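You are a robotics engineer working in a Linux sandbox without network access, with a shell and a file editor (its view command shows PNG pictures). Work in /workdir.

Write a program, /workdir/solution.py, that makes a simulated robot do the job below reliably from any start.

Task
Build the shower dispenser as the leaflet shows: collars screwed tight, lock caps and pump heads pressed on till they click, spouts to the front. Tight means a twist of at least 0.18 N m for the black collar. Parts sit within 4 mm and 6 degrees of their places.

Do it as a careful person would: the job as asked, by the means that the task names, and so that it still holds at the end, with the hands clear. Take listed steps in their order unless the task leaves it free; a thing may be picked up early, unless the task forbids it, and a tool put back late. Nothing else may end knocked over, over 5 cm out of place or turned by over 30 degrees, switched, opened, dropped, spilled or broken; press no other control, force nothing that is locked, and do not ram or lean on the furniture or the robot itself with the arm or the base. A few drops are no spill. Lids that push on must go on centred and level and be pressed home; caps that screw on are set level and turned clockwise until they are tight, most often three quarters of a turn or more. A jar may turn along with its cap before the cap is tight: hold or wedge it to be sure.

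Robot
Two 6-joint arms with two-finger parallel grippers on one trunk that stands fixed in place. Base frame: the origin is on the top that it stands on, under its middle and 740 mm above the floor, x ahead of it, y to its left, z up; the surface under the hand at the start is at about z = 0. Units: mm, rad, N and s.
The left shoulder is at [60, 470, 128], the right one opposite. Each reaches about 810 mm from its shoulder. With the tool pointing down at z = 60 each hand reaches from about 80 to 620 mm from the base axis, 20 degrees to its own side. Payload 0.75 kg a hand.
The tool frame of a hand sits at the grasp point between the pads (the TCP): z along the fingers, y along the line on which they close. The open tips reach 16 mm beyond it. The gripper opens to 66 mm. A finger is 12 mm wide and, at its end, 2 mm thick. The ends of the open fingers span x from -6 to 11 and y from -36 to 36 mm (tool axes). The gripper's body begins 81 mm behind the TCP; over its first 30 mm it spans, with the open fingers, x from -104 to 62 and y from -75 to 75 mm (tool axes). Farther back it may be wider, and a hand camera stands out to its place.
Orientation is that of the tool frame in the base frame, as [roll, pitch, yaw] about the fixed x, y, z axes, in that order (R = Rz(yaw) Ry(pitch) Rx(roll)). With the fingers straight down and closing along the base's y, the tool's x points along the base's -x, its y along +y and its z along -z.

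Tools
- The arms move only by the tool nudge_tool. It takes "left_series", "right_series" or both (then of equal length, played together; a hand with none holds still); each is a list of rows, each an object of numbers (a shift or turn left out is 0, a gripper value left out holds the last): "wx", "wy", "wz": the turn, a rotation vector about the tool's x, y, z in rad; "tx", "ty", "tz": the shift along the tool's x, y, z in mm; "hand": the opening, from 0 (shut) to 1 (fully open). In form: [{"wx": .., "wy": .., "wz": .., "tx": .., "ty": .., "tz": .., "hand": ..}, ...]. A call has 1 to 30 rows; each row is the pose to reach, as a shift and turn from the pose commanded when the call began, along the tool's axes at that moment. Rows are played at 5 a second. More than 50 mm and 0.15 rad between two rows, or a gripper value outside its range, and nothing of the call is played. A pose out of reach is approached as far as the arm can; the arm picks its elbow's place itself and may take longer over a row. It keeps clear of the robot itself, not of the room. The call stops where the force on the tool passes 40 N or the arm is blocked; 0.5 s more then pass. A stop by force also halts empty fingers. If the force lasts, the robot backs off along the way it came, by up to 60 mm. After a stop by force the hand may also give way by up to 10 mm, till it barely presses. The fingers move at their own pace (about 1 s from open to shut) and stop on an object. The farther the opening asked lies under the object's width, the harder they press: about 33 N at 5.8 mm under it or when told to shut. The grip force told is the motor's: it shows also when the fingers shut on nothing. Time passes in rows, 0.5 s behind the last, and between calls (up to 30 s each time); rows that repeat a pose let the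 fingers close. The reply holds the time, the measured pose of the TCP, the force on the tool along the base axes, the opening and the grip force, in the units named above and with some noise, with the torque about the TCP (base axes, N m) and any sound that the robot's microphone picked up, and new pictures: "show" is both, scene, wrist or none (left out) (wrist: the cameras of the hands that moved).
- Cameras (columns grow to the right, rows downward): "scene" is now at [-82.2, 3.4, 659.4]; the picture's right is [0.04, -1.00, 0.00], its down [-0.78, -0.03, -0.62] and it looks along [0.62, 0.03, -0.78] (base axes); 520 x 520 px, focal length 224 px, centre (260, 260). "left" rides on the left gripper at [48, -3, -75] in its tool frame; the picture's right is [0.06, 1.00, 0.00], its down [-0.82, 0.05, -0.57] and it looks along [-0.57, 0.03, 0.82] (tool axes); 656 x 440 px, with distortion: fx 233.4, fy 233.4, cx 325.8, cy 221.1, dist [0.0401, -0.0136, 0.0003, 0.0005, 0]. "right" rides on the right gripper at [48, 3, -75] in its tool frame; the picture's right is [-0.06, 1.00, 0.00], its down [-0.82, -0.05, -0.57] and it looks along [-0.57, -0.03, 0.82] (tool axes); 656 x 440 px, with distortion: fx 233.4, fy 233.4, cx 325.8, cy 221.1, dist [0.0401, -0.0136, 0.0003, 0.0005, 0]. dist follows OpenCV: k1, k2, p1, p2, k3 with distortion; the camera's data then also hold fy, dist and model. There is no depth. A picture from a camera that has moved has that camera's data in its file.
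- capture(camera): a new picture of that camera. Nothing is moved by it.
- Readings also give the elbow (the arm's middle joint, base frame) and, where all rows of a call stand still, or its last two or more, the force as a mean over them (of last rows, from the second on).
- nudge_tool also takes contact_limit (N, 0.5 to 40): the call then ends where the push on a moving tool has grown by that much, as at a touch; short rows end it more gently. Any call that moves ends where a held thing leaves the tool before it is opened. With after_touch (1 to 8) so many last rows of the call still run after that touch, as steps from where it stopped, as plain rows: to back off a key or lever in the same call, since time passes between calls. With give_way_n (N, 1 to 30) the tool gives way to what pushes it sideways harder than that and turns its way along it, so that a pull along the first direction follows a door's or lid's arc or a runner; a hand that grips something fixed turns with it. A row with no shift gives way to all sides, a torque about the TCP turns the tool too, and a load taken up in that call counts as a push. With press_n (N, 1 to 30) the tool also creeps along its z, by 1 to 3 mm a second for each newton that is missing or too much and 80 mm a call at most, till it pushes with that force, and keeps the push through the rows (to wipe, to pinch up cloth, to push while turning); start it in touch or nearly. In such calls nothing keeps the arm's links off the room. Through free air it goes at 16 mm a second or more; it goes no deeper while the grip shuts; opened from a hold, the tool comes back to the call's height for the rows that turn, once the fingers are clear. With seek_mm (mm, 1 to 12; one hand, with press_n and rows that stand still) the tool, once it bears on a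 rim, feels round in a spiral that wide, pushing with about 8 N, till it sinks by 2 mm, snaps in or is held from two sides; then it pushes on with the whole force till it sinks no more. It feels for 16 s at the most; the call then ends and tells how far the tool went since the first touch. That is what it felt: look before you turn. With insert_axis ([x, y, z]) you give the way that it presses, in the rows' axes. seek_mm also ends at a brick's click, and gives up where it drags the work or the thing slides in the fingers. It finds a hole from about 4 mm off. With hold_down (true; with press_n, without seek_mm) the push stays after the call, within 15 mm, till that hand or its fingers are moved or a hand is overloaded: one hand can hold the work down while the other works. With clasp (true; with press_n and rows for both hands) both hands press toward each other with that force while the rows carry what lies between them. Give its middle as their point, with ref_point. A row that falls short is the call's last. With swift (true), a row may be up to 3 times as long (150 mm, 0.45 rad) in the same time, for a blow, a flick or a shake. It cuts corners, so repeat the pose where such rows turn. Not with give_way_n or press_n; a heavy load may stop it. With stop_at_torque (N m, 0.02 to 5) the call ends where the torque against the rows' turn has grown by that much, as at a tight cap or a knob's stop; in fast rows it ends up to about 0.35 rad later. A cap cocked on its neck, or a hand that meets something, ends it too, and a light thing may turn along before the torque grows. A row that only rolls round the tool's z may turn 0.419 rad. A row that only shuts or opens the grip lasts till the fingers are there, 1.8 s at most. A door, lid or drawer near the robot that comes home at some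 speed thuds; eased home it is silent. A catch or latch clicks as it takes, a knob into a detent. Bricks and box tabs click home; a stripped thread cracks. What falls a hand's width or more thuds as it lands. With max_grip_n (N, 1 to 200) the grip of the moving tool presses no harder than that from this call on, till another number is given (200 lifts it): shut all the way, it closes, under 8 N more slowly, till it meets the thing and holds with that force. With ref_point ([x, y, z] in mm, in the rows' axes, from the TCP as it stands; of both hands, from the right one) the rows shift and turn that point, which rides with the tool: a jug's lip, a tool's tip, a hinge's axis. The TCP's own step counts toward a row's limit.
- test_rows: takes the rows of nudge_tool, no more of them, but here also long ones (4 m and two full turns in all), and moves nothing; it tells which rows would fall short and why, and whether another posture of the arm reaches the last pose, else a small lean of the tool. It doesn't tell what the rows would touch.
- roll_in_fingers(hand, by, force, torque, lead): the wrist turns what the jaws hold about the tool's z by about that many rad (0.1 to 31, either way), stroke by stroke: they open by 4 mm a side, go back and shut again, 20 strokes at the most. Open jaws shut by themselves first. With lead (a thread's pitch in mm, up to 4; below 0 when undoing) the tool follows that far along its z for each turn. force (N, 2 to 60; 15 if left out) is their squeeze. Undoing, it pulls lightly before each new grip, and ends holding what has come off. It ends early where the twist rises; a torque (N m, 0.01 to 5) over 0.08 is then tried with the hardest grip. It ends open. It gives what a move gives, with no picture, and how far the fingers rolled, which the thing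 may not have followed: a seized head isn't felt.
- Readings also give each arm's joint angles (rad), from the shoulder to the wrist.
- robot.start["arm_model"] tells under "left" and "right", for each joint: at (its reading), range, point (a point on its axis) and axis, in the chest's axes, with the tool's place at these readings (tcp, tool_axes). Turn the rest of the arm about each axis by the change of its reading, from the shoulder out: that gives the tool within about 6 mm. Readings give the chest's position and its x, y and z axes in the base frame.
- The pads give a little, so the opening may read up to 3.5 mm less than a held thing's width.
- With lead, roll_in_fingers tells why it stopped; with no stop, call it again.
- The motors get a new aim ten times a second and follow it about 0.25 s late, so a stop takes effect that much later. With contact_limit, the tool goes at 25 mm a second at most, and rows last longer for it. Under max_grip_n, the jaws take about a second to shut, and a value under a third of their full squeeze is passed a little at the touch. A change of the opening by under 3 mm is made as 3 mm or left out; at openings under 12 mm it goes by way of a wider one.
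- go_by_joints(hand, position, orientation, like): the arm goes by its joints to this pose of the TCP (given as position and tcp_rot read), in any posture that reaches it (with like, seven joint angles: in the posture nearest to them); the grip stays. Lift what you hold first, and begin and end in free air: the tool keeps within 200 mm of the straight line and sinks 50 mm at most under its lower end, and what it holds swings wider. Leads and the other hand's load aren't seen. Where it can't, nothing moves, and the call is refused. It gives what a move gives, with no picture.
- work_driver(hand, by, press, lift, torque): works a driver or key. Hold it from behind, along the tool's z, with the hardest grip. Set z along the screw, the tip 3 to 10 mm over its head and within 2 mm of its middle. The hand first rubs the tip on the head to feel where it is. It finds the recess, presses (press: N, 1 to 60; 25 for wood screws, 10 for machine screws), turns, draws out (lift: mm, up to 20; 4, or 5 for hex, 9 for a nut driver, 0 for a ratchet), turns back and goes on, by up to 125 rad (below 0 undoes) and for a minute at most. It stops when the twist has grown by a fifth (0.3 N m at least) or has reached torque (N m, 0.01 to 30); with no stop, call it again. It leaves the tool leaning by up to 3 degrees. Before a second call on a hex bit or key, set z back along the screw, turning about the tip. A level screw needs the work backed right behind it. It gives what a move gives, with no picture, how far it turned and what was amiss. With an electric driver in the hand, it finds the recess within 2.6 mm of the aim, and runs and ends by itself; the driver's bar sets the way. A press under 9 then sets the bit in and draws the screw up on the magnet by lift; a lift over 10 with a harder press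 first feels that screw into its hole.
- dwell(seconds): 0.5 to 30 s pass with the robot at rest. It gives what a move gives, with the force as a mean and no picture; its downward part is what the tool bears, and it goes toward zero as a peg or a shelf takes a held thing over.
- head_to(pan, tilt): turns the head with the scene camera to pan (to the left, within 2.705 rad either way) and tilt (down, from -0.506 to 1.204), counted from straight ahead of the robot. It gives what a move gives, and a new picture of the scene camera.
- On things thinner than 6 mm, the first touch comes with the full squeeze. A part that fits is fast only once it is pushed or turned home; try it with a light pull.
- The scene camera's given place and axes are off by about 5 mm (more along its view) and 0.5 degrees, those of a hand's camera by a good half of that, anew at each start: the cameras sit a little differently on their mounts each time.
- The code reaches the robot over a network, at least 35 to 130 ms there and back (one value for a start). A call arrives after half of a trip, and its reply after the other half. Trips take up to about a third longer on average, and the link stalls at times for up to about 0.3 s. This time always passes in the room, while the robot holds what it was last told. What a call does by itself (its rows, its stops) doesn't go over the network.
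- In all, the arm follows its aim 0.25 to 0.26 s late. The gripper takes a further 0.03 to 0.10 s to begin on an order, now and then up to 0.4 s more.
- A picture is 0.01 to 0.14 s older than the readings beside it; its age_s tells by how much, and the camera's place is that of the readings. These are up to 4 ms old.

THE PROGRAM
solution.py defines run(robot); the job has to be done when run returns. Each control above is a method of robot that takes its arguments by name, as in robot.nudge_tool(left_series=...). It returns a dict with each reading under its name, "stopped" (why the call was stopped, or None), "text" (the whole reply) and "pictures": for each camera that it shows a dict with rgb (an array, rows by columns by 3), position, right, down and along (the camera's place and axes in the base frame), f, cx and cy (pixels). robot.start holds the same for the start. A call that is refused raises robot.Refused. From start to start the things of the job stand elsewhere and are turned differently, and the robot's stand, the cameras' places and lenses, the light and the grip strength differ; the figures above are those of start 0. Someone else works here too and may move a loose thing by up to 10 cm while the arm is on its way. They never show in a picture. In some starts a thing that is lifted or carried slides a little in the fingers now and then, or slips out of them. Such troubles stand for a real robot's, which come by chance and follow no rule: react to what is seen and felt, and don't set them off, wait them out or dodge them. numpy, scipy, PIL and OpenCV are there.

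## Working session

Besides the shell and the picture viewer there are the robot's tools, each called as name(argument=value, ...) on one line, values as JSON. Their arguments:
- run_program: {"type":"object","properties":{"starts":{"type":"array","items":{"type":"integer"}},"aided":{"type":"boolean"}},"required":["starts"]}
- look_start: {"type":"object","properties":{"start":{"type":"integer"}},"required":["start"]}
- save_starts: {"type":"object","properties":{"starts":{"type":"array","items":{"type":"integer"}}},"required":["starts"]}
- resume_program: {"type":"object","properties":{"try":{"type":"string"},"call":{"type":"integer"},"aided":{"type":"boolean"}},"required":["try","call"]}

Start 0 reads:
time: 0.0
left_position: [332.5, 123.3, 257.2]
left_tcp_rot: [3.131, -0.007, -3.141]
left_force: [0.4, 0.7, -1.0]
left_ft_torque: [-0.02, -0.02, 0.0]
left_width: 66.1
left_grip_force: 0.0
left_joint angles: [0.904, 0.318, 0.0, 1.044, 0.0, 1.794, 0.904]
left_elbow: [152.9, 352.0, 393.9]
right_position: [312.2, -167.6, 258.2]
right_tcp_rot: [-3.133, -0.009, -3.14]
right_force: [-0.2, -0.5, -0.2]
right_ft_torque: [0.01, 0.0, 0.01]
right_width: 66.1
right_grip_force: 0.0
right_joint angles: [0.874, 0.134, 0.0, 1.302, 0.002, 1.719, 0.873]
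right_elbow: [123.0, -394.0, 417.0]
chest position: [0.1, 0.1, 127.9]
chest axes: [[1.0, 0.0, 0.0], [0.0, 1.0, 0.0], [0.0, 0.0, 1.0]]
head pan, tilt: [0.044, 0.899]
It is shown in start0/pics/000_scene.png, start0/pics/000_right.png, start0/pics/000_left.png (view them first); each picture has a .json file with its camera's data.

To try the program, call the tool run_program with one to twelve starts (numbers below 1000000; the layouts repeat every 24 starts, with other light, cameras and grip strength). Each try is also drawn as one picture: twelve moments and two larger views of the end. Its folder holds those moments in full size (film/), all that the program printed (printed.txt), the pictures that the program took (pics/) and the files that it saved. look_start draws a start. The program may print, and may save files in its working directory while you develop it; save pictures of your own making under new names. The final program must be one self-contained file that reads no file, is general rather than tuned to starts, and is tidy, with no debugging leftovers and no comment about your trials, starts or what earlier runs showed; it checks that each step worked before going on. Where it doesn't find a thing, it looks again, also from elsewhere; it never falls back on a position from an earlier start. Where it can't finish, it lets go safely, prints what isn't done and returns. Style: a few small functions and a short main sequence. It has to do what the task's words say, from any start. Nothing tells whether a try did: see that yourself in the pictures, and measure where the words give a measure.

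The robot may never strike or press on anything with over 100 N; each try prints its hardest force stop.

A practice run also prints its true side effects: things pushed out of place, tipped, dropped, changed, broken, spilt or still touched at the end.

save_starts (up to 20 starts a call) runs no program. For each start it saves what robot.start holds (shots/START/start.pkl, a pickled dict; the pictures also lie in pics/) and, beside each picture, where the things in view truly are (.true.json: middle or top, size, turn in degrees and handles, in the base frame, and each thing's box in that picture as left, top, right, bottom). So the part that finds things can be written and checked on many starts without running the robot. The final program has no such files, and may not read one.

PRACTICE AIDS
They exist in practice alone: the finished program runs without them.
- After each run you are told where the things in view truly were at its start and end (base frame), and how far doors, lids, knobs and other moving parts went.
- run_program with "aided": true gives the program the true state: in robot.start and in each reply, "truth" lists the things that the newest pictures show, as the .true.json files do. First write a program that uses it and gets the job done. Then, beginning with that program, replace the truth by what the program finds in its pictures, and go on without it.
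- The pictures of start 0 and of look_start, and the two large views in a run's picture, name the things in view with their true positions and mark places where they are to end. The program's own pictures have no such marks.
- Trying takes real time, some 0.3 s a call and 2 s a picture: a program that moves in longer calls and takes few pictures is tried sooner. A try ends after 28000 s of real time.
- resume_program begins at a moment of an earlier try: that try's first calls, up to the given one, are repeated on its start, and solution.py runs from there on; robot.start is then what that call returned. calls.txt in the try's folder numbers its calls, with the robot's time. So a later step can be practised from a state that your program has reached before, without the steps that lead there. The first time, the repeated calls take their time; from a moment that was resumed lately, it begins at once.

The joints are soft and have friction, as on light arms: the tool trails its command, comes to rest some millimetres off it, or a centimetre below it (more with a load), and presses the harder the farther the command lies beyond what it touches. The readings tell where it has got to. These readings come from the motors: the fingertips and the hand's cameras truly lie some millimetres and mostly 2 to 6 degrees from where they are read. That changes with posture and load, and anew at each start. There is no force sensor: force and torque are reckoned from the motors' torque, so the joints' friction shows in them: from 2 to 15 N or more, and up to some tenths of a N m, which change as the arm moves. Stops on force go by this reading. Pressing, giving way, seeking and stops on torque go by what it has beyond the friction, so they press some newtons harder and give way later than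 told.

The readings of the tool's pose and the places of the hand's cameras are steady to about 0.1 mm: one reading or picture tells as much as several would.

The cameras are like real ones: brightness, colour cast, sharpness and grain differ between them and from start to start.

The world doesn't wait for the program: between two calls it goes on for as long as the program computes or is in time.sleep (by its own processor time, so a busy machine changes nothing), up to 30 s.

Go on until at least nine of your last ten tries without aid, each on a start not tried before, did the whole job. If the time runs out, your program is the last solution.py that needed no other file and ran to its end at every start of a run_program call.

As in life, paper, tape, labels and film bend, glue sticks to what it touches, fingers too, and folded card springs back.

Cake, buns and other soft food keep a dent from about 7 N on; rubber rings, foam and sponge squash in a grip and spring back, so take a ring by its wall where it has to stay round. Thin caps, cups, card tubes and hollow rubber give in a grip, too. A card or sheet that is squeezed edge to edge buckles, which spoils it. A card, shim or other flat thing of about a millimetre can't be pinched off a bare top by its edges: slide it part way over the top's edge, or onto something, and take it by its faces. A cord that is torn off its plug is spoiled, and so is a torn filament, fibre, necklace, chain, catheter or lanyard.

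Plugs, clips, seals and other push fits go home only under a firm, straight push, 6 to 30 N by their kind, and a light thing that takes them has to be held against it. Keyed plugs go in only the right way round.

```bash
cd /workdir; ls -laR . | head -50; cat start0/pics/*.json; nproc; python3 --version
```

```text
.:
total 16
drwxr-xr-x  4 agent agent 4096 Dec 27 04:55 .
drwxr-xr-x 22 root  root  4096 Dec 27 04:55 ..
drwxr-xr-x  2 agent agent 4096 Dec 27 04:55 pics
drwxr-xr-x  3 agent agent 4096 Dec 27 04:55 start0

./pics:
total 8
drwxr-xr-x 2 agent agent 4096 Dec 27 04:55 .
drwxr-xr-x 4 agent agent 4096 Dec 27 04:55 ..

./start0:
total 12
drwxr-xr-x 3 agent agent 4096 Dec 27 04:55 .
drwxr-xr-x 4 agent agent 4096 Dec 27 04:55 ..
drwxr-xr-x 2 agent agent 4096 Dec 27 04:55 pics

./start0/pics:
total 1172
drwxr-xr-x 2 agent agent   4096 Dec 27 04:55 .
drwxr-xr-x 3 agent agent   4096 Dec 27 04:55 ..
-rw-r--r-- 1 agent agent    273 Jan  1  1970 000_left.json
-rw-r--r-- 1 agent agent 451980 Jan  1  1970 000_left.png
-rw-r--r-- 1 agent agent    272 Jan  1  1970 000_right.json
-rw-r--r-- 1 agent agent 321870 Jan  1  1970 000_right.png
-rw-r--r-- 1 agent agent    193 Jan  1  1970 000_scene.json
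-rw-r--r-- 1 agent agent 397743 Jan  1  1970 000_scene.png
{"position": [285.4, 118.7, 332.9], "right": [-0.0598, 0.9982, 0.0112], "down": [0.8203, 0.0427, 0.5703], "along": [0.5688, 0.0432, -0.8213], "f": 233.4, "cx": 325.8, "cy": 221.1, "fy": 233.4, "dist": [0.0401, -0.0136, 0.0003, 0.0005, 0], "model": "radial", "age_s": 0.029}{"position": [265.1, -163.6, 333.8], "right": [0.0583, 0.9983, -0.0087], "down": [0.821, -0.043, 0.5693], "along": [0.568, -0.0404, -0.822], "f": 233.4, "cx": 325.8, "cy": 221.1, "fy": 233.4, "dist": [0.0401, -0.0136, 0.0003, 0.0005, 0], "model": "radial", "age_s": 0.025}{"position": [-82.2, 3.4, 659.4], "right": [0.0432, -0.9991, 0.0], "down": [-0.7813, -0.0338, -0.6232], "along": [0.6226, 0.0269, -0.7821], "f": 223.9, "cx": 260.0, "cy": 260.0, "age_s": 0.033}2
Python 3.13.15
```

View /workdir/start0/pics/000_scene.png

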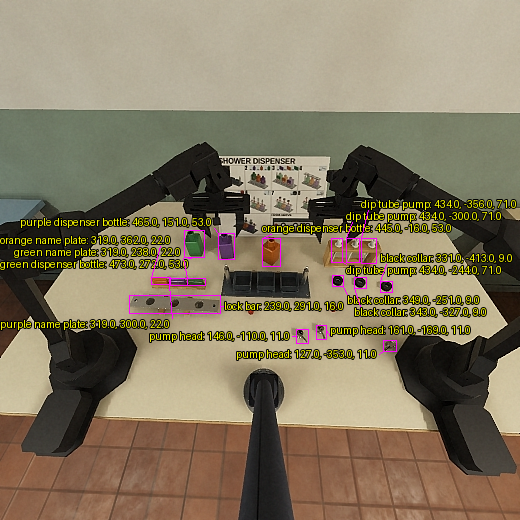

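View /workdir/start0/pics/000_right.png

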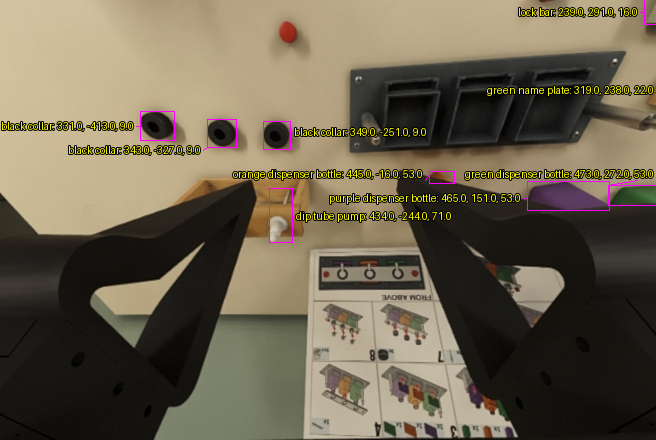

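View /workdir/start0/pics/000_left.png

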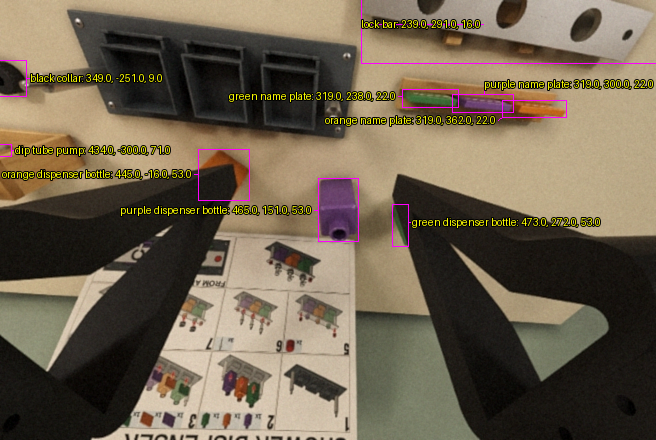

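save_starts(starts=[0,1,2,3,4,5,6,7,8,9,10,11])

```text
shots/0: start.pkl, pics/000_scene.true.json, pics/000_right.true.json, pics/000_left.true.json
shots/1: start.pkl, pics/000_scene.true.json, pics/000_right.true.json, pics/000_left.true.json
shots/2: start.pkl, pics/000_scene.true.json, pics/000_right.true.json, pics/000_left.true.json
shots/3: start.pkl, pics/000_scene.true.json, pics/000_right.true.json, pics/000_left.true.json
shots/4: start.pkl, pics/000_scene.true.json, pics/000_right.true.json, pics/000_left.true.json
shots/5: start.pkl, pics/000_scene.true.json, pics/000_right.true.json, pics/000_left.true.json
shots/6: start.pkl, pics/000_scene.true.json, pics/000_right.true.json, pics/000_left.true.json
shots/7: start.pkl, pics/000_scene.true.json, pics/000_right.true.json, pics/000_left.true.json
shots/8: start.pkl, pics/000_scene.true.json, pics/000_right.true.json, pics/000_left.true.json
shots/9: start.pkl, pics/000_scene.true.json, pics/000_right.true.json, pics/000_left.true.json
shots/10: start.pkl, pics/000_scene.true.json, pics/000_right.true.json, pics/000_left.true.json
shots/11: start.pkl, pics/000_scene.true.json, pics/000_right.true.json, pics/000_left.true.json
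```

look_start(start=1)

```text
time: 0.0
left_position: [303.3, 184.0, 257.9]
left_tcp_rot: [3.133, -0.005, -3.141]
left_force: [0.0, -0.9, 0.1]
left_ft_torque: [-0.03, 0.01, -0.01]
left_width: 66.0
left_grip_force: 0.1
left_joint angles: [0.866, 0.068, 0.0, 1.389, 0.0, 1.696, 0.866]
left_elbow: [110.9, 409.0, 422.9]
right_position: [286.1, -43.2, 256.2]
right_tcp_rot: [-3.129, -0.009, -3.14]
right_force: [1.0, 1.0, 0.9]
right_ft_torque: [-0.03, -0.01, 0.0]
right_width: 66.0
right_grip_force: 0.0
right_joint angles: [1.082, 0.529, 0.0, 0.705, 0.003, 1.922, 1.08]
right_elbow: [155.1, -291.1, 357.1]
chest position: [0.0, 0.0, 127.9]
chest axes: [[1.0, 0.0004, 0.0], [-0.0004, 1.0, 0.0], [0.0, 0.0, 1.0]]
head pan, tilt: [0.145, 1.107]
pictures: runs/002_start1/pics/000_scene.png, runs/002_start1/pics/000_right.png, runs/002_start1/pics/000_left.png
```

```bash
cd /workdir; ls shots/0 shots/0/pics; cat shots/0/pics/000_scene.true.json; echo; python3 -c "
import pickle
d=pickle.load(open('shots/0/start.pkl','rb'))
for k,v in d.items():
    if k=='pictures':
        for c,p in v.items():
            print(c,{a:(b if a!='rgb' else b.shape) for a,b in p.items()})
    else: print(k,repr(v))
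"
```

```text
shots/0:
pics
start.pkl

shots/0/pics:
000_left.json
000_left.png
000_left.true.json
000_right.json
000_right.png
000_right.true.json
000_scene.json
000_scene.png
000_scene.true.json
{"time_s": 0.0, "things": [{"name": "green dispenser bottle", "centre": [473.0, 272.0, 53.0], "size": [50.0, 50.0, 106.0], "yaw": -88.0, "tilt": 0, "foot_top_z": [0.0, 106.0], "box": [184, 230, 204, 257]}, {"name": "green name plate", "centre": [319.0, 238.0, 22.0], "size": [52.0, 7.0, 36.0], "yaw": -90.0, "tilt": 0, "foot_top_z": [4.0, 40.0], "box": [187, 278, 205, 285]}, {"name": "dip tube pump", "centre": [434.0, -244.0, 71.0], "size": [24.0, 24.0, 125.0], "yaw": -90.0, "tilt": 0, "foot_top_z": [8.0, 133.0], "box": [331, 238, 342, 262]}, {"name": "orange dispenser bottle", "centre": [445.0, -16.0, 53.0], "size": [50.0, 50.0, 106.0], "yaw": -125.0, "tilt": 0, "foot_top_z": [0.0, 106.0], "box": [262, 238, 280, 266]}, {"name": "orange name plate", "centre": [319.0, 362.0, 22.0], "size": [52.0, 7.0, 36.0], "yaw": -90.0, "tilt": 0, "foot_top_z": [4.0, 40.0], "box": [151, 277, 170, 284]}, {"name": "dip tube pump", "centre": [434.0, -300.0, 71.0], "size": [24.0, 24.0, 125.0], "yaw": -90.0, "tilt": 0, "foot_top_z": [8.0, 133.0], "box": [346, 238, 359, 262]}, {"name": "purple dispenser bottle", "centre": [465.0, 151.0, 53.0], "size": [50.0, 50.0, 106.0], "yaw": -81.0, "tilt": 0, "foot_top_z": [0.0, 106.0], "box": [218, 233, 234, 259]}, {"name": "purple name plate", "centre": [319.0, 300.0, 22.0], "size": [52.0, 7.0, 36.0], "yaw": -90.0, "tilt": 0, "foot_top_z": [4.0, 40.0], "box": [169, 278, 187, 285]}, {"name": "dip tube pump", "centre": [434.0, -356.0, 71.0], "size": [24.0, 24.0, 125.0], "yaw": -90.0, "tilt": 0, "foot_top_z": [8.0, 133.0], "box": [361, 238, 376, 263]}, {"name": "lock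 bar", "centre": [239.0, 291.0, 16.0], "size": [284.0, 42.0, 8.0], "yaw": -92.0, "tilt": 0, "foot_top_z": [12.0, 20.0], "box": [129, 295, 220, 313]}, {"name": "black collar", "centre": [349.0, -251.0, 9.0], "size": [33.0, 31.0, 18.0], "yaw": -113.0, "tilt": 0, "foot_top_z": [0.0, 18.0], "box": [332, 275, 343, 286]}, {"name": "pump head", "centre": [146.0, -110.0, 11.0], "size": [21.0, 43.0, 21.0], "yaw": -54.0, "tilt": 0, "foot_top_z": [0.0, 21.0], "box": [296, 329, 308, 343]}, {"name": "black collar", "centre": [343.0, -327.0, 9.0], "size": [33.0, 31.0, 18.0], "yaw": -87.0, "tilt": 0, "foot_top_z": [0.0, 18.0], "box": [354, 277, 366, 288]}, {"name": "pump head", "centre": [161.0, -169.0, 11.0], "size": [21.0, 43.0, 21.0], "yaw": -74.0, "tilt": 0, "foot_top_z": [0.0, 21.0], "box": [316, 325, 326, 339]}, {"name": "black collar", "centre": [331.0, -413.0, 9.0], "size": [33.0, 31.0, 18.0], "yaw": -141.0, "tilt": 0, "foot_top_z": [0.0, 18.0], "box": [380, 281, 392, 292]}, {"name": "pump head", "centre": [127.0, -353.0, 11.0], "size": [21.0, 43.0, 21.0], "yaw": -145.0, "tilt": 0, "foot_top_z": [0.0, 21.0], "box": [383, 340, 396, 351]}]}
stopped None
text 'time: 0.0\nleft_position: [332.5, 123.3, 257.2]\nleft_tcp_rot: [3.131, -0.007, -3.141]\nleft_force: [0.4, 0.7, -1.0]\nleft_ft_torque: [-0.02, -0.02, 0.0]\nleft_width: 66.1\nleft_grip_force: 0.0\nleft_joint angles: [0.904, 0.318, 0.0, 1.044, 0.0, 1.794, 0.904]\nleft_elbow: [152.9, 352.0, 393.9]\nright_position: [312.2, -167.6, 258.2]\nright_tcp_rot: [-3.133, -0.009, -3.14]\nright_force: [-0.2, -0.5, -0.2]\nright_ft_torque: [0.01, 0.0, 0.01]\nright_width: 66.1\nright_grip_force: 0.0\nright_joint angles: [0.874, 0.134, 0.0, 1.302, 0.002, 1.719, 0.873]\nright_elbow: [123.0, -394.0, 417.0]\nchest position: [0.1, 0.1, 127.9]\nchest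 axes: [[1.0, 0.0, 0.0], [0.0, 1.0, 0.0], [0.0, 0.0, 1.0]]\nhead pan, tilt: [0.044, 0.899]'
time 0.0
left_position [332.5, 123.3, 257.2]
left_tcp_rot [3.131, -0.007, -3.141]
left_force [0.4, 0.7, -1.0]
left_ft_torque [-0.02, -0.02, 0.0]
left_width 66.1
left_grip_force 0.0
left_joint angles [0.904, 0.318, 0.0, 1.044, 0.0, 1.794, 0.904]
left_elbow [152.9, 352.0, 393.9]
right_position [312.2, -167.6, 258.2]
right_tcp_rot [-3.133, -0.009, -3.14]
right_force [-0.2, -0.5, -0.2]
right_ft_torque [0.01, 0.0, 0.01]
right_width 66.1
right_grip_force 0.0
right_joint angles [0.874, 0.134, 0.0, 1.302, 0.002, 1.719, 0.873]
right_elbow [123.0, -394.0, 417.0]
chest position [0.1, 0.1, 127.9]
chest axes [[1.0, 0.0, 0.0], [0.0, 1.0, 0.0], [0.0, 0.0, 1.0]]
head pan, tilt [0.044, 0.899]
scene {'position': array([-82.2,   3.4, 659.4]), 'right': array([ 0.0432, -0.9991,  0.    ]), 'down': array([-0.7813, -0.0338, -0.6232]), 'along': array([ 0.6226,  0.0269, -0.7821]), 'f': 223.9, 'cx': 260.0, 'cy': 260.0, 'age_s': 0.033, 'rgb': (520, 520, 3)}
right {'position': array([ 265.1, -163.6,  333.8]), 'right': array([ 0.0583,  0.9983, -0.0087]), 'down': array([ 0.821 , -0.043 ,  0.5693]), 'along': array([ 0.568 , -0.0404, -0.822 ]), 'f': 233.4, 'cx': 325.8, 'cy': 221.1, 'fy': 233.4, 'dist': array([ 0.0401, -0.0136,  0.0003,  0.0005,  0.    ]), 'model': 'radial', 'age_s': 0.025, 'rgb': (440, 656, 3)}
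left {'position': array([285.4, 118.7, 332.9]), 'right': array([-0.0598,  0.9982,  0.0112]), 'down': array([0.8203, 0.0427, 0.5703]), 'along': array([ 0.5688,  0.0432, -0.8213]), 'f': 233.4, 'cx': 325.8, 'cy': 221.1, 'fy': 233.4, 'dist': array([ 0.0401, -0.0136,  0.0003,  0.0005,  0.    ]), 'model': 'radial', 'age_s': 0.029, 'rgb': (440, 656, 3)}
arm_model {'left': {'at': [0.90478, 0.31748, 0.0, 1.04388, 0.0007, 1.79333, 0.90338], 'range': [[-3.05433, 3.05433], [-1.81514, 1.22173], [0.0, 0.0], [0.03491, 3.10669], [-3.05433, 3.05433], [-1.8326, 2.19911], [-3.05433, 3.05433]], 'point': [[60.0, 470.0, -48.0], [60.0, 470.0, 0.0], [60.0, 470.0, 0.0], [152.8, 351.9, 266.5], [273.7, 198.1, 308.1], [334.1, 121.2, 328.9], [333.2, 122.2, 224.1]], 'axis': [[0.0, 0.0, -1.0], [0.7862, 0.6179, 0.0], [0.0, 0.0, 0.0], [0.7862, 0.6179, 0.0], [-0.6044, 0.769, -0.208], [0.7863, 0.6178, -0.0007], [0.0086, -0.0099, 0.9999]], 'slides': [False, False, False, False, False, False, False], 'tcp': [332.5, 123.1, 129.1], 'tool_axes': [[-1.0, 0.0006, 0.0078], [0.0006, 1.0, 0.0098], [-0.0078, 0.0098, -0.9999]]}, 'right': {'at': [0.87511, 0.13387, 0.0, 1.30149, 0.00157, 1.7195, 0.87301], 'range': [[-3.05433, 3.05433], [-1.81514, 1.22173], [0.0, 0.0], [0.03491, 3.10669], [-3.05433, 3.05433], [-1.8326, 2.19911], [-3.05433, 3.05433]], 'point': [[60.0, -470.0, -48.0], [60.0, -470.0, 0.0], [60.0, -470.0, 0.0], [123.5, -394.0, 289.4], [250.5, -241.8, 316.4], [314.0, -165.8, 329.9], [313.0, -166.7, 225.2]], 'axis': [[0.0, 0.0, 1.0], [-0.7677, 0.6409, 0.0], [0.0, 0.0, 0.0], [-0.7677, 0.6409, 0.0], [0.635, 0.7606, 0.1351], [-0.7678, 0.6407, 0.0015], [-0.0096, -0.0092, -0.9999]], 'slides': [False, False, False, False, False, False, False], 'tcp': [312.1, -167.6, 130.2], 'tool_axes': [[-1.0, -0.0015, 0.0088], [-0.0016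, 1.0, -0.0092], [-0.0088, -0.0092, -0.9999]]}}
```

View /workdir/runs/002_start1/pics/000_scene.png

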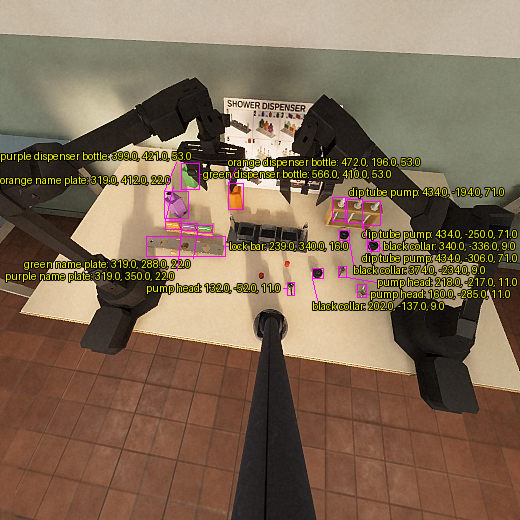

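save_starts(starts=[12,13,14,15,16,17,18,19,20,21,22,23])

```text
shots/12: start.pkl, pics/000_scene.true.json, pics/000_right.true.json, pics/000_left.true.json
shots/13: start.pkl, pics/000_scene.true.json, pics/000_right.true.json, pics/000_left.true.json
shots/14: start.pkl, pics/000_scene.true.json, pics/000_right.true.json, pics/000_left.true.json
shots/15: start.pkl, pics/000_scene.true.json, pics/000_right.true.json, pics/000_left.true.json
shots/16: start.pkl, pics/000_scene.true.json, pics/000_right.true.json, pics/000_left.true.json
shots/17: start.pkl, pics/000_scene.true.json, pics/000_right.true.json, pics/000_left.true.json
shots/18: start.pkl, pics/000_scene.true.json, pics/000_right.true.json, pics/000_left.true.json
shots/19: start.pkl, pics/000_scene.true.json, pics/000_right.true.json, pics/000_left.true.json
shots/20: start.pkl, pics/000_scene.true.json, pics/000_right.true.json, pics/000_left.true.json
shots/21: start.pkl, pics/000_scene.true.json, pics/000_right.true.json, pics/000_left.true.json
shots/22: start.pkl, pics/000_scene.true.json, pics/000_right.true.json, pics/000_left.true.json
shots/23: start.pkl, pics/000_scene.true.json, pics/000_right.true.json, pics/000_left.true.json
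```

```bash
cd /workdir; mkdir -p v; cat > mont.py <<'E'
import pickle, numpy as np, cv2, sys
def load(s): return pickle.load(open(f'shots/{s}/start.pkl','rb'))
ims=[]
for s in range(12):
    d=load(s); im=d['pictures']['scene']['rgb'].copy()
    cv2.putText(im,str(s),(5,25),0,0.8,(255,0,0),2)
    ims.append(im)
m=np.vstack([np.hstack(ims[i*4:i*4+4]) for i in range(3)])
cv2.imwrite('v/m.png',m[...,::-1])
E
python3 mont.py
```

```text
(no output)
```

View /workdir/v/m.png

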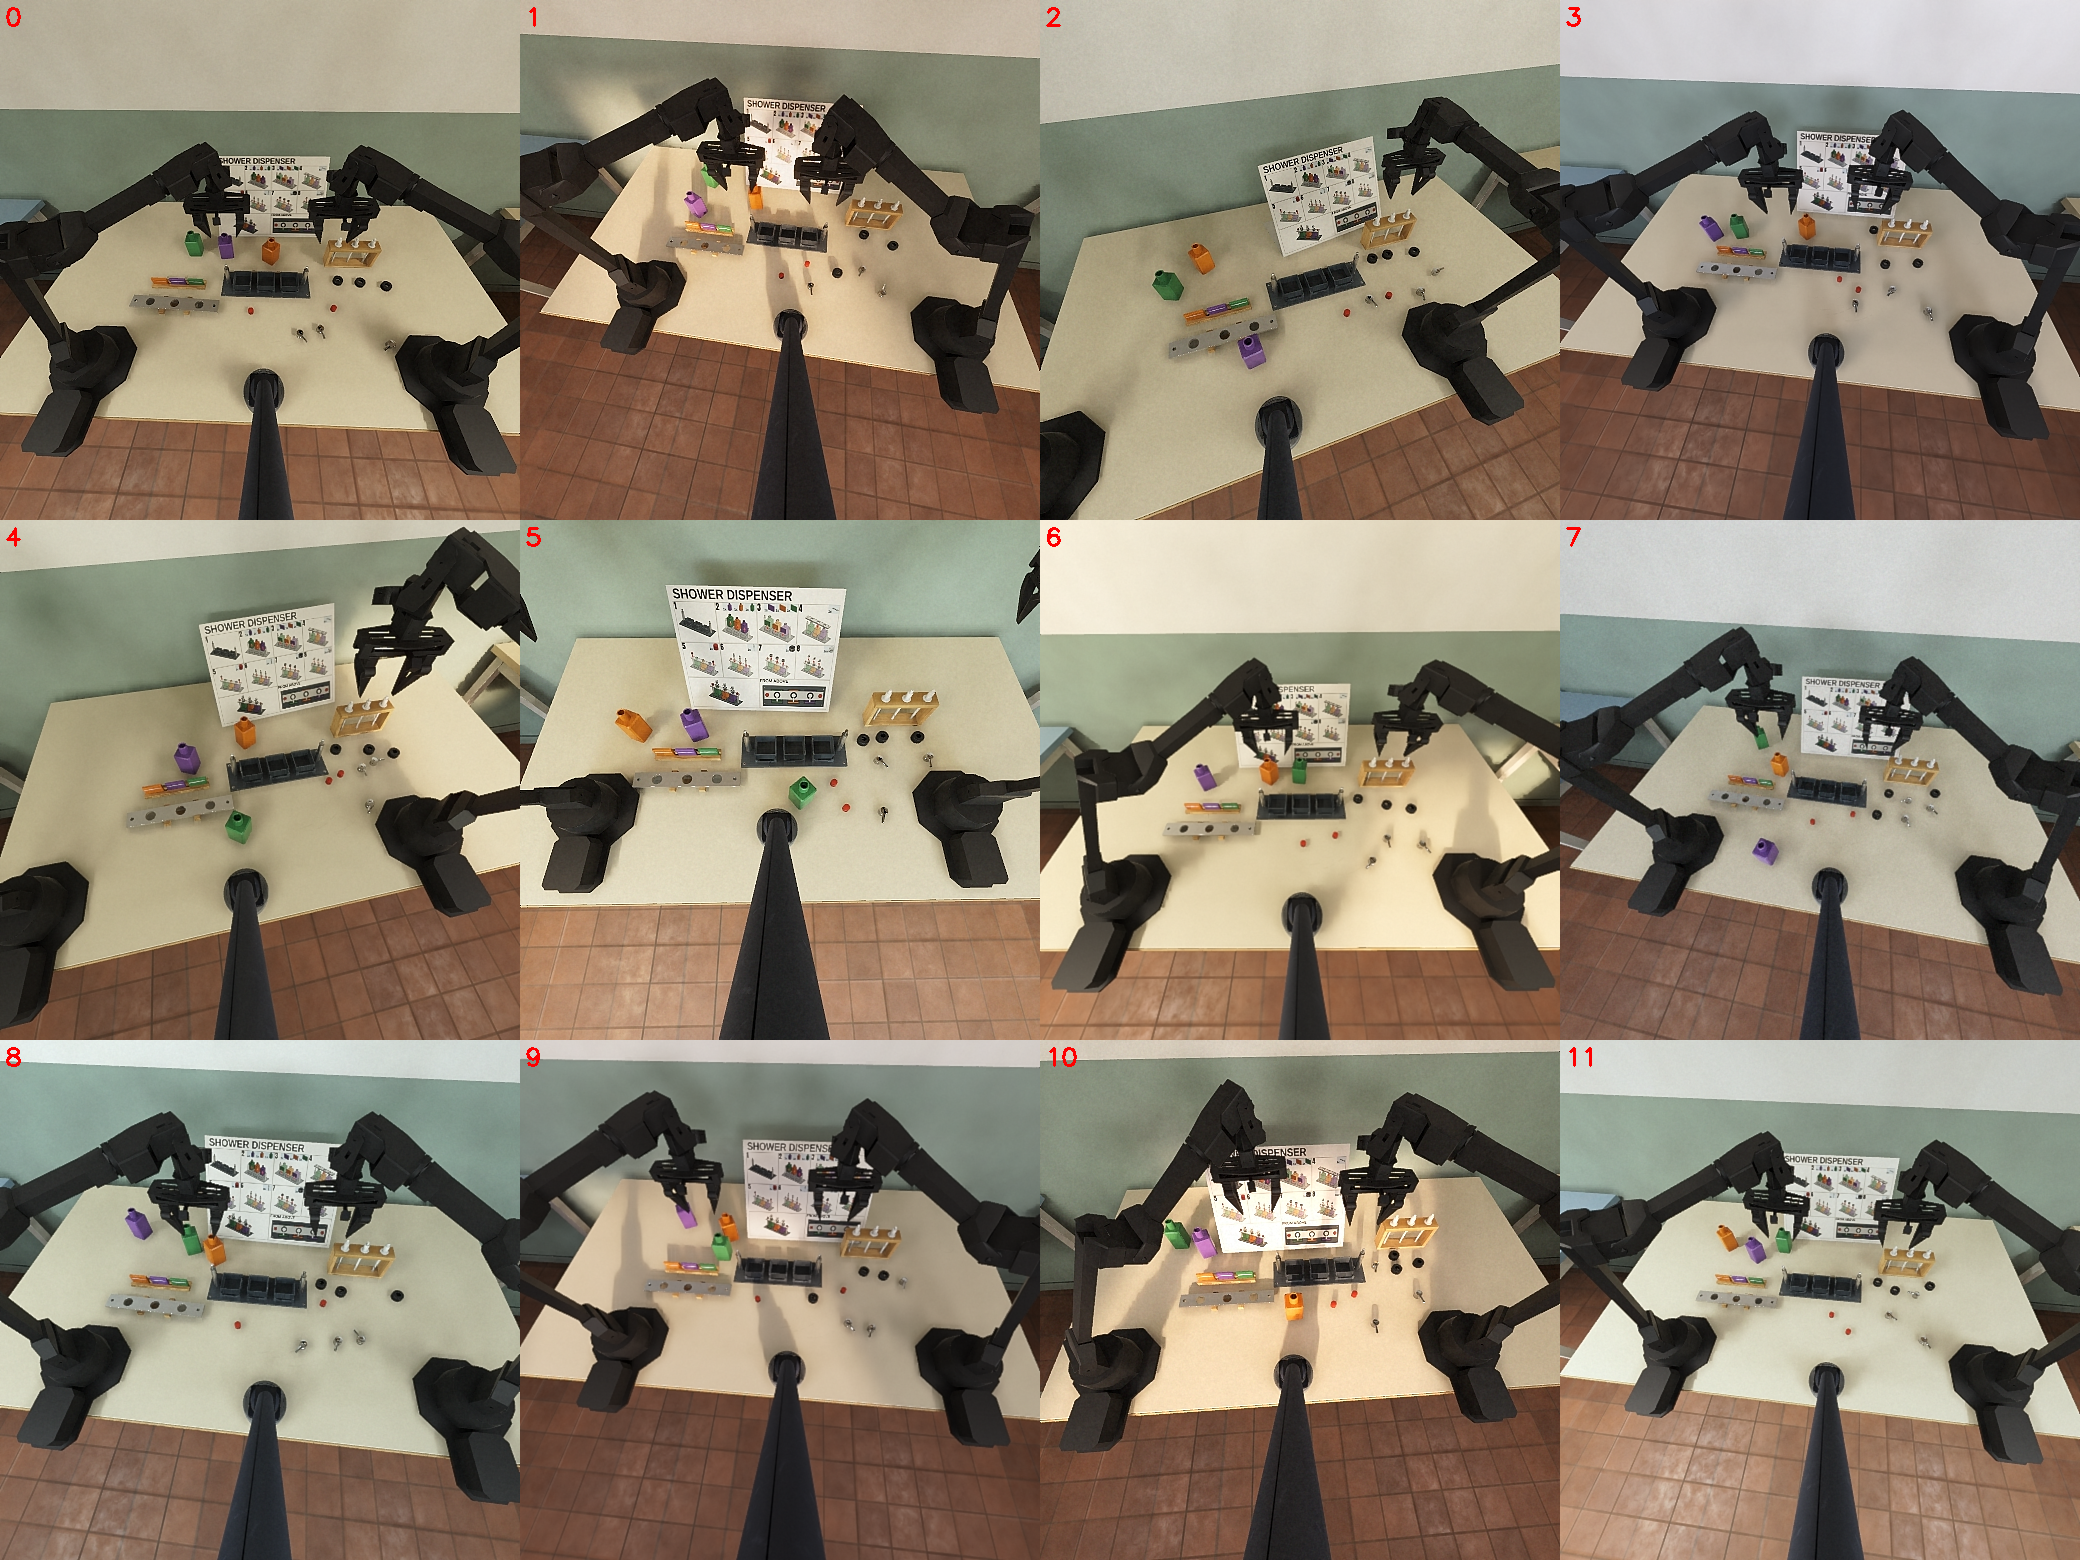

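```bash
cd /workdir; sed -i 's/range(12)/range(12,24)/' mont.py; python3 mont.py; cat > tab.py <<'E'
import json,pickle
for s in range(24):
    th={}
    seen=[]
    for c in ['scene','left','right']:
        for t in json.load(open(f'shots/{s}/pics/000_{c}.true.json'))['things']:
            k=(t['name'],tuple(t['centre']))
            if k not in seen:
                seen.append(k); th.setdefault(t['name'],[]).append((*[int(x) for x in t['centre'][:2]],int(t['yaw'])))
    d=pickle.load(open(f'shots/{s}/start.pkl','rb'))
    print(s,d['left_position'],d['right_position'],d['pictures']['scene']['position'],d['pictures']['scene']['f'],d['head pan, tilt'], d['pictures']['left']['f'],d['pictures']['right']['f'])
    print('   ',' | '.join(f"{k.replace('dispenser ','')}:{v}" for k,v in sorted(th.items())))
E
python3 tab.py
```

```text
0 [332.5, 123.3, 257.2] [312.2, -167.6, 258.2] [-82.2   3.4 659.4] 223.9 [0.044, 0.899] 233.4 233.4
    black collar:[(349, -251, -113), (343, -327, -87), (331, -413, -141)] | dip tube pump:[(434, -244, -90), (434, -300, -90), (434, -356, -90)] | green bottle:[(473, 272, -88)] | green name plate:[(319, 238, -90)] | lock bar:[(239, 291, -92)] | orange bottle:[(445, -16, -125)] | orange name plate:[(319, 362, -90)] | pump head:[(146, -110, -54), (161, -169, -74), (127, -353, -145)] | purple bottle:[(465, 151, -81)] | purple name plate:[(319, 300, -90)]
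1 [303.3, 184.0, 257.9] [286.1, -43.2, 256.2] [-96.4   9.2 644.5] 201.0 [0.145, 1.107] 233.4 233.4
    black collar:[(202, -137, -31), (374, -234, 18), (340, -336, -160)] | dip tube pump:[(434, -194, -90), (434, -250, -90), (434, -306, -90)] | green bottle:[(566, 410, 161)] | green name plate:[(319, 288, -90)] | lock bar:[(239, 340, -90)] | orange bottle:[(472, 196, -82)] | orange name plate:[(319, 412, -90)] | pump head:[(132, -52, -79), (218, -217, -115), (160, -285, 71)] | purple bottle:[(399, 421, 151)] | purple name plate:[(319, 350, -90)]
2 [396.5, 470.5, 253.4] [383.4, -456.0, 258.9] [-84.8 -23.4 660.6] 251.7 [-0.302, 0.883] 233.4 233.4
    black collar:[(366, -416, -60), (366, -473, -81), (350, -567, -67)] | dip tube pump:[(434, -444, -90), (434, -500, -90), (434, -556, -90)] | green bottle:[(429, 227, -21)] | green name plate:[(319, 38, -90)] | lock bar:[(239, 90, -90)] | orange bottle:[(506, 127, 30)] | orange name plate:[(319, 162, -90)] | pump head:[(216, -335, -74), (193, -490, -107), (254, -593, 6)] | purple bottle:[(164, 26, -82)] | purple name plate:[(319, 100, -90)]
3 [315.9, 160.8, 257.4] [345.5, -82.1, 256.2] [-89.    7.2 651.6] 205.9 [0.101, 1.002] 233.4 233.4
    black collar:[(486, -153, 4), (324, -189, -96), (340, -308, -119)] | dip tube pump:[(434, -194, -90), (434, -250, -90), (434, -306, -90)] | green bottle:[(417, 379, 19)] | green name plate:[(319, 288, -90)] | lock bar:[(239, 340, -90)] | orange bottle:[(443, 115, -132)] | orange name plate:[(319, 412, -90)] | pump head:[(151, -83, -85), (213, -199, -127), (148, -314, -78)] | purple bottle:[(397, 485, 142)] | purple name plate:[(319, 350, -90)]
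4 [300.3, 470.5, 323.9] [267.5, -322.5, 326.3] [-91.2 -13.9 650.3] 253.1 [-0.199, 1.021] 233.4 233.4
    black collar:[(361, -350, -92), (340, -453, -89), (311, -524, -88)] | dip tube pump:[(434, -394, -90), (434, -450, -90), (434, -506, -90)] | green bottle:[(151, -8, 54)] | green name plate:[(319, 88, -90)] | lock bar:[(239, 140, -90)] | orange bottle:[(455, -75, -62)] | orange name plate:[(319, 212, -90)] | pump head:[(267, -402, -90), (150, -369, -124), (292, -459, 0)] | purple bottle:[(390, 108, -115)] | purple name plate:[(319, 150, -90)]
5 [299.9, 470.3, 325.9] [346.0, -491.0, 327.8] [-102.8   -1.2  638.9] 250.4 [-0.021, 1.201] 233.4 233.4
    black collar:[(261, -253, -88), (271, -310, -100), (269, -414, -106)] | dip tube pump:[(334, -294, -90), (334, -350, -90), (334, -406, -90)] | green bottle:[(89, -63, -141)] | green name plate:[(219, 188, -90)] | lock bar:[(139, 240, -90)] | orange bottle:[(292, 399, 157)] | orange name plate:[(219, 312, -90)] | pump head:[(188, -294, -51), (37, -273, -103), (193, -429, -94)] | purple bottle:[(292, 229, -68)] | purple name plate:[(219, 250, -90)]
6 [345.9, 78.6, 256.0] [341.1, -243.5, 258.3] [-8.200e+01 -1.000e-01  6.596e+02] 223.6 [0.0, 0.895] 233.4 233.4
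    black collar:[(356, -200, -96), (331, -294, 0), (315, -373, -75)] | dip tube pump:[(434, -244, -90), (434, -300, -90), (434, -356, -90)] | green bottle:[(454, 4, 171)] | green name plate:[(319, 238, -90)] | lock bar:[(239, 290, -90)] | orange bottle:[(453, 116, 57)] | orange name plate:[(319, 362, -90)] | pump head:[(197, -264, -88), (131, -197, -134), (177, -369, -58)] | purple bottle:[(428, 344, 121)] | purple name plate:[(319, 300, -90)]
7 [289.9, 204.6, 310.8] [343.8, -87.0, 256.1] [-86.1  11.4 655.4] 201.1 [0.154, 0.949] 233.4 233.4
    black collar:[(256, -136, -62), (352, -182, -73), (379, -354, -77)] | dip tube pump:[(434, -194, -90), (434, -250, -90), (434, -306, -90)] | green bottle:[(535, 378, -57)] | green name plate:[(319, 288, -90)] | lock bar:[(239, 340, -90)] | orange bottle:[(398, 251, -103)] | orange name plate:[(319, 412, -90)] | pump head:[(328, -242, -162), (245, -236, -67), (303, -332, -51)] | purple bottle:[(63, 201, -12)] | purple name plate:[(319, 350, -90)]
8 [306.3, 178.8, 257.8] [335.5, -115.0, 256.6] [-88.7   7.2 646.5] 254.7 [0.103, 1.028] 233.4 233.4
    black collar:[(367, -142, -38), (344, -201, -111), (346, -369, -122)] | dip tube pump:[(434, -194, -90), (434, -250, -90), (434, -306, -90)] | green bottle:[(474, 285, 26)] | green name plate:[(319, 288, -90)] | lock bar:[(236, 340, -91)] | orange bottle:[(438, 200, 131)] | orange name plate:[(319, 412, -90)] | pump head:[(153, -83, -128), (171, -179, -108), (200, -239, 125)] | purple bottle:[(526, 480, -22)] | purple name plate:[(319, 350, -90)]
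9 [341.8, 241.7, 258.4] [341.6, -94.0, 256.4] [-95.2   5.1 643. ] 224.8 [0.079, 1.107] 233.4 233.4
    black collar:[(234, -69, -33), (350, -240, -128), (338, -305, -118)] | dip tube pump:[(434, -194, -90), (434, -250, -90), (434, -306, -90)] | green bottle:[(390, 249, -90)] | green name plate:[(319, 288, -90)] | lock bar:[(239, 340, -90)] | orange bottle:[(479, 242, -152)] | orange name plate:[(319, 412, -90)] | pump head:[(148, -181, -57), (135, -241, -110), (308, -364, -99)] | purple bottle:[(536, 416, 25)] | purple name plate:[(319, 350, -90)]
10 [350.1, 58.6, 256.0] [302.4, -185.1, 258.1] [-95.2  -4.7 645.2] 229.4 [-0.072, 1.096] 233.4 233.4
    black collar:[(320, -359, -58), (377, -365, -96), (341, -440, -117)] | dip tube pump:[(434, -344, -90), (434, -400, -90), (434, -456, -90)] | green bottle:[(480, 370, 90)] | green name plate:[(319, 138, -90)] | lock bar:[(239, 190, -90)] | orange bottle:[(188, -11, 91)] | orange name plate:[(319, 262, -90)] | pump head:[(124, -246, -93), (330, -289, -101), (210, -404, -75)] | purple bottle:[(438, 273, 22)] | purple name plate:[(319, 200, -90)]
11 [320.4, 151.9, 257.6] [322.7, -146.0, 257.8] [-92.5   7.7 648.1] 207.1 [0.113, 1.054] 233.4 233.4
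    black collar:[(371, -159, -80), (341, -221, -90), (374, -350, -66)] | dip tube pump:[(434, -194, -90), (434, -250, -90), (434, -306, -90)] | green bottle:[(507, 218, 86)] | green name plate:[(319, 288, -90)] | lock bar:[(239, 340, -90)] | orange bottle:[(497, 449, 138)] | orange name plate:[(319, 412, -90)] | pump head:[(231, -199, -35), (331, -284, 165), (149, -301, -58)] | purple bottle:[(447, 319, -38)] | purple name plate:[(319, 350, -90)]
12 [306.2, 179.0, 258.2] [347.3, -73.3, 256.0] [-90.9  10.2 650. ] 217.4 [0.147, 1.025] 233.4 233.4
    black collar:[(322, -166, -84), (319, -250, -75), (314, -364, 92)] | dip tube pump:[(434, -194, -90), (434, -250, -90), (434, -306, -90)] | green bottle:[(547, 412, 117)] | green name plate:[(319, 288, -90)] | lock bar:[(239, 340, -90)] | orange bottle:[(346, 492, -115)] | orange name plate:[(319, 412, -90)] | pump head:[(182, -213, -83), (263, -139, -89), (204, -267, -97)] | purple bottle:[(438, 189, -170)] | purple name plate:[(319, 350, -90)]
13 [334.4, 117.3, 257.1] [349.2, -230.9, 258.4] [-88.2  -3.2 652.1] 229.6 [-0.045, 0.995] 233.4 233.4
    black collar:[(345, -301, -84), (338, -379, 108), (345, -479, -171)] | dip tube pump:[(434, -294, -90), (434, -350, -90), (434, -406, -90)] | green bottle:[(446, 400, -45)] | green name plate:[(319, 188, -90)] | lock bar:[(239, 240, -90)] | orange bottle:[(67, 157, 95)] | orange name plate:[(319, 312, -90)] | pump head:[(159, -278, -114), (253, -289, -111), (218, -389, -123)] | purple bottle:[(419, 134, 68)] | purple name plate:[(319, 250, -90)]
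14 [395.9, 469.7, 253.9] [342.8, -350.6, 258.9] [-86.1 -16.1 656.5] 214.2 [-0.215, 0.937] 233.4 233.4
    black collar:[(344, -347, 49), (330, -439, -78), (334, -557, -67)] | dip tube pump:[(434, -394, -90), (434, -450, -90), (434, -506, -90)] | green bottle:[(415, 217, 91)] | green name plate:[(319, 88, -90)] | lock bar:[(239, 140, -90)] | orange bottle:[(545, 219, -134)] | orange name plate:[(319, 212, -90)] | pump head:[(261, -349, 106), (163, -384, 20), (249, -417, -98)] | purple bottle:[(491, -7, -2)] | purple name plate:[(319, 150, -90)]
15 [313.5, 165.9, 300.1] [343.5, -86.9, 256.6] [-83.5   8.5 658.3] 226.7 [0.112, 0.913] 233.4 233.4
    black collar:[(319, -193, -108), (454, -129, -87), (188, -242, -10)] | dip tube pump:[(434, -194, -90), (434, -250, -90), (434, -306, -90)] | green bottle:[(480, 250, 66)] | green name plate:[(319, 288, -90)] | lock bar:[(239, 340, -90)] | orange bottle:[(397, 512, 76)] | orange name plate:[(319, 412, -90)] | pump head:[(137, -103, -119), (351, -289, -116), (155, -330, -123)] | purple bottle:[(415, 391, 162)] | purple name plate:[(319, 350, -90)]
16 [339.7, 100.1, 256.3] [296.3, -195.1, 258.6] [-82.3  -0.9 659.2] 206.6 [-0.012, 0.901] 233.4 233.4
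    black collar:[(314, -281, -96), (368, -348, -86), (355, -420, -113)] | dip tube pump:[(434, -294, -90), (434, -406, -90)] | green bottle:[(441, 230, 79)] | green name plate:[(319, 188, -90)] | lock bar:[(239, 240, -90)] | orange bottle:[(211, -27, 95)] | orange name plate:[(319, 312, -90)] | pump head:[(132, -251, -43), (131, -352, -91), (197, -368, -65)] | purple bottle:[(505, 367, 166)] | purple name plate:[(319, 250, -90)] | red lock cap:[(163, -86, -107)]
17 [321.3, 149.3, 258.3] [345.6, -80.6, 256.4] [-87.   10.1 654.2] 238.0 [0.138, 0.967] 233.4 233.4
    black collar:[(426, -98, -20), (339, -171, -98), (342, -297, 9)] | dip tube pump:[(434, -194, -90), (434, -250, -90), (434, -306, -90)] | green bottle:[(525, 236, 7)] | green name plate:[(319, 288, -90)] | lock bar:[(239, 340, -90)] | orange bottle:[(419, 165, 146)] | orange name plate:[(319, 412, -90)] | pump head:[(194, -62, -91), (212, -239, -83), (181, -316, -64)] | purple bottle:[(548, 439, 61)] | purple name plate:[(319, 350, -90)]
18 [345.6, 80.0, 256.7] [301.5, -185.6, 258.0] [-88.    5.7 652.5] 258.8 [0.08, 0.99] 233.4 233.4
    black collar:[(330, -202, -92), (277, -185, -121), (372, -290, -110)] | dip tube pump:[(434, -244, -90), (434, -300, -90), (434, -356, -90)] | green bottle:[(462, 29, -165)] | green name plate:[(319, 238, -90)] | lock bar:[(239, 290, -90)] | orange bottle:[(406, 335, 146)] | orange name plate:[(319, 362, -90)] | pump head:[(174, -194, -121), (212, -290, -84), (234, -372, -121)] | purple bottle:[(393, 479, 66)] | purple name plate:[(319, 300, -90)]
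19 [320.1, 152.0, 257.7] [319.1, -153.0, 257.2] [-80.9  10.  662. ] 209.2 [0.126, 0.864] 233.4 233.4
    black collar:[(279, -148, -2), (335, -237, -90), (324, -369, -114)] | dip tube pump:[(434, -194, -90), (434, -250, -90), (434, -306, -90)] | green bottle:[(480, 57, 5)] | green name plate:[(319, 288, -90)] | lock bar:[(239, 340, -90)] | orange bottle:[(485, -56, -152)] | orange name plate:[(319, 412, -90)] | pump head:[(201, -183, -78), (266, -255, 101), (199, -337, -62)] | purple bottle:[(529, 428, 159)] | purple name plate:[(319, 350, -90)]
20 [318.8, 155.1, 257.6] [333.0, -121.3, 256.6] [-92.9   8.4 647.6] 234.6 [0.126, 1.059] 233.4 233.4
    black collar:[(367, -210, -105), (336, -266, -85), (348, -343, -65)] | dip tube pump:[(434, -194, -90), (434, -250, -90), (434, -306, -90)] | green bottle:[(470, -31, -26)] | green name plate:[(319, 288, -90)] | lock bar:[(239, 340, -90)] | orange bottle:[(466, 128, -1)] | orange name plate:[(319, 412, -90)] | pump head:[(136, -113, -56), (189, -244, -58), (130, -297, -79)] | purple bottle:[(154, 306, 81)] | purple name plate:[(319, 350, -90)]
21 [337.5, 109.0, 257.0] [322.6, -146.1, 257.7] [-83.2   6.  658.2] 234.8 [0.079, 0.913] 233.4 233.4
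    black collar:[(323, -207, -97), (349, -262, -99), (314, -334, -117)] | dip tube pump:[(434, -194, -90), (434, -250, -90), (434, -306, -90)] | green bottle:[(240, 58, 84)] | green name plate:[(319, 288, -90)] | lock bar:[(239, 340, -90)] | orange bottle:[(389, 245, 6)] | orange name plate:[(319, 412, -90)] | pump head:[(186, -99, -71), (244, -224, -122), (136, -317, 88)] | purple bottle:[(479, 396, 146)] | purple name plate:[(319, 350, -90)]
22 [313.1, 166.6, 286.6] [334.8, -115.8, 257.2] [-95.4   6.6 645.1] 203.9 [0.103, 1.098] 233.4 233.4
    black collar:[(409, -116, -107), (186, -197, 104), (358, -242, -108)] | dip tube pump:[(434, -194, -90), (434, -250, -90), (434, -306, -90)] | green bottle:[(35, 256, 161)] | green name plate:[(319, 288, -90)] | lock bar:[(239, 340, -90)] | orange bottle:[(427, 318, 124)] | orange name plate:[(319, 412, -90)] | pump head:[(255, -155, -80), (165, -123, -125), (155, -295, -76)] | purple bottle:[(500, 145, 165)] | purple name plate:[(319, 350, -90)]
23 [350.7, 55.6, 255.5] [304.4, -181.2, 258.2] [-87.7  -4.8 652.7] 235.0 [-0.066, 0.988] 233.4 233.4
    black collar:[(415, -230, -67), (361, -348, -107), (326, -460, -71)] | dip tube pump:[(434, -294, -90), (434, -350, -90), (434, -406, -90)] | green bottle:[(386, 193, -172)] | green name plate:[(319, 188, -90)] | lock bar:[(239, 240, -90)] | orange bottle:[(504, 379, -58)] | orange name plate:[(319, 312, -90)] | pump head:[(123, -255, -76), (215, -299, -90), (261, -393, -81)] | purple bottle:[(402, 337, 156)] | purple name plate:[(319, 250, -90)]
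```

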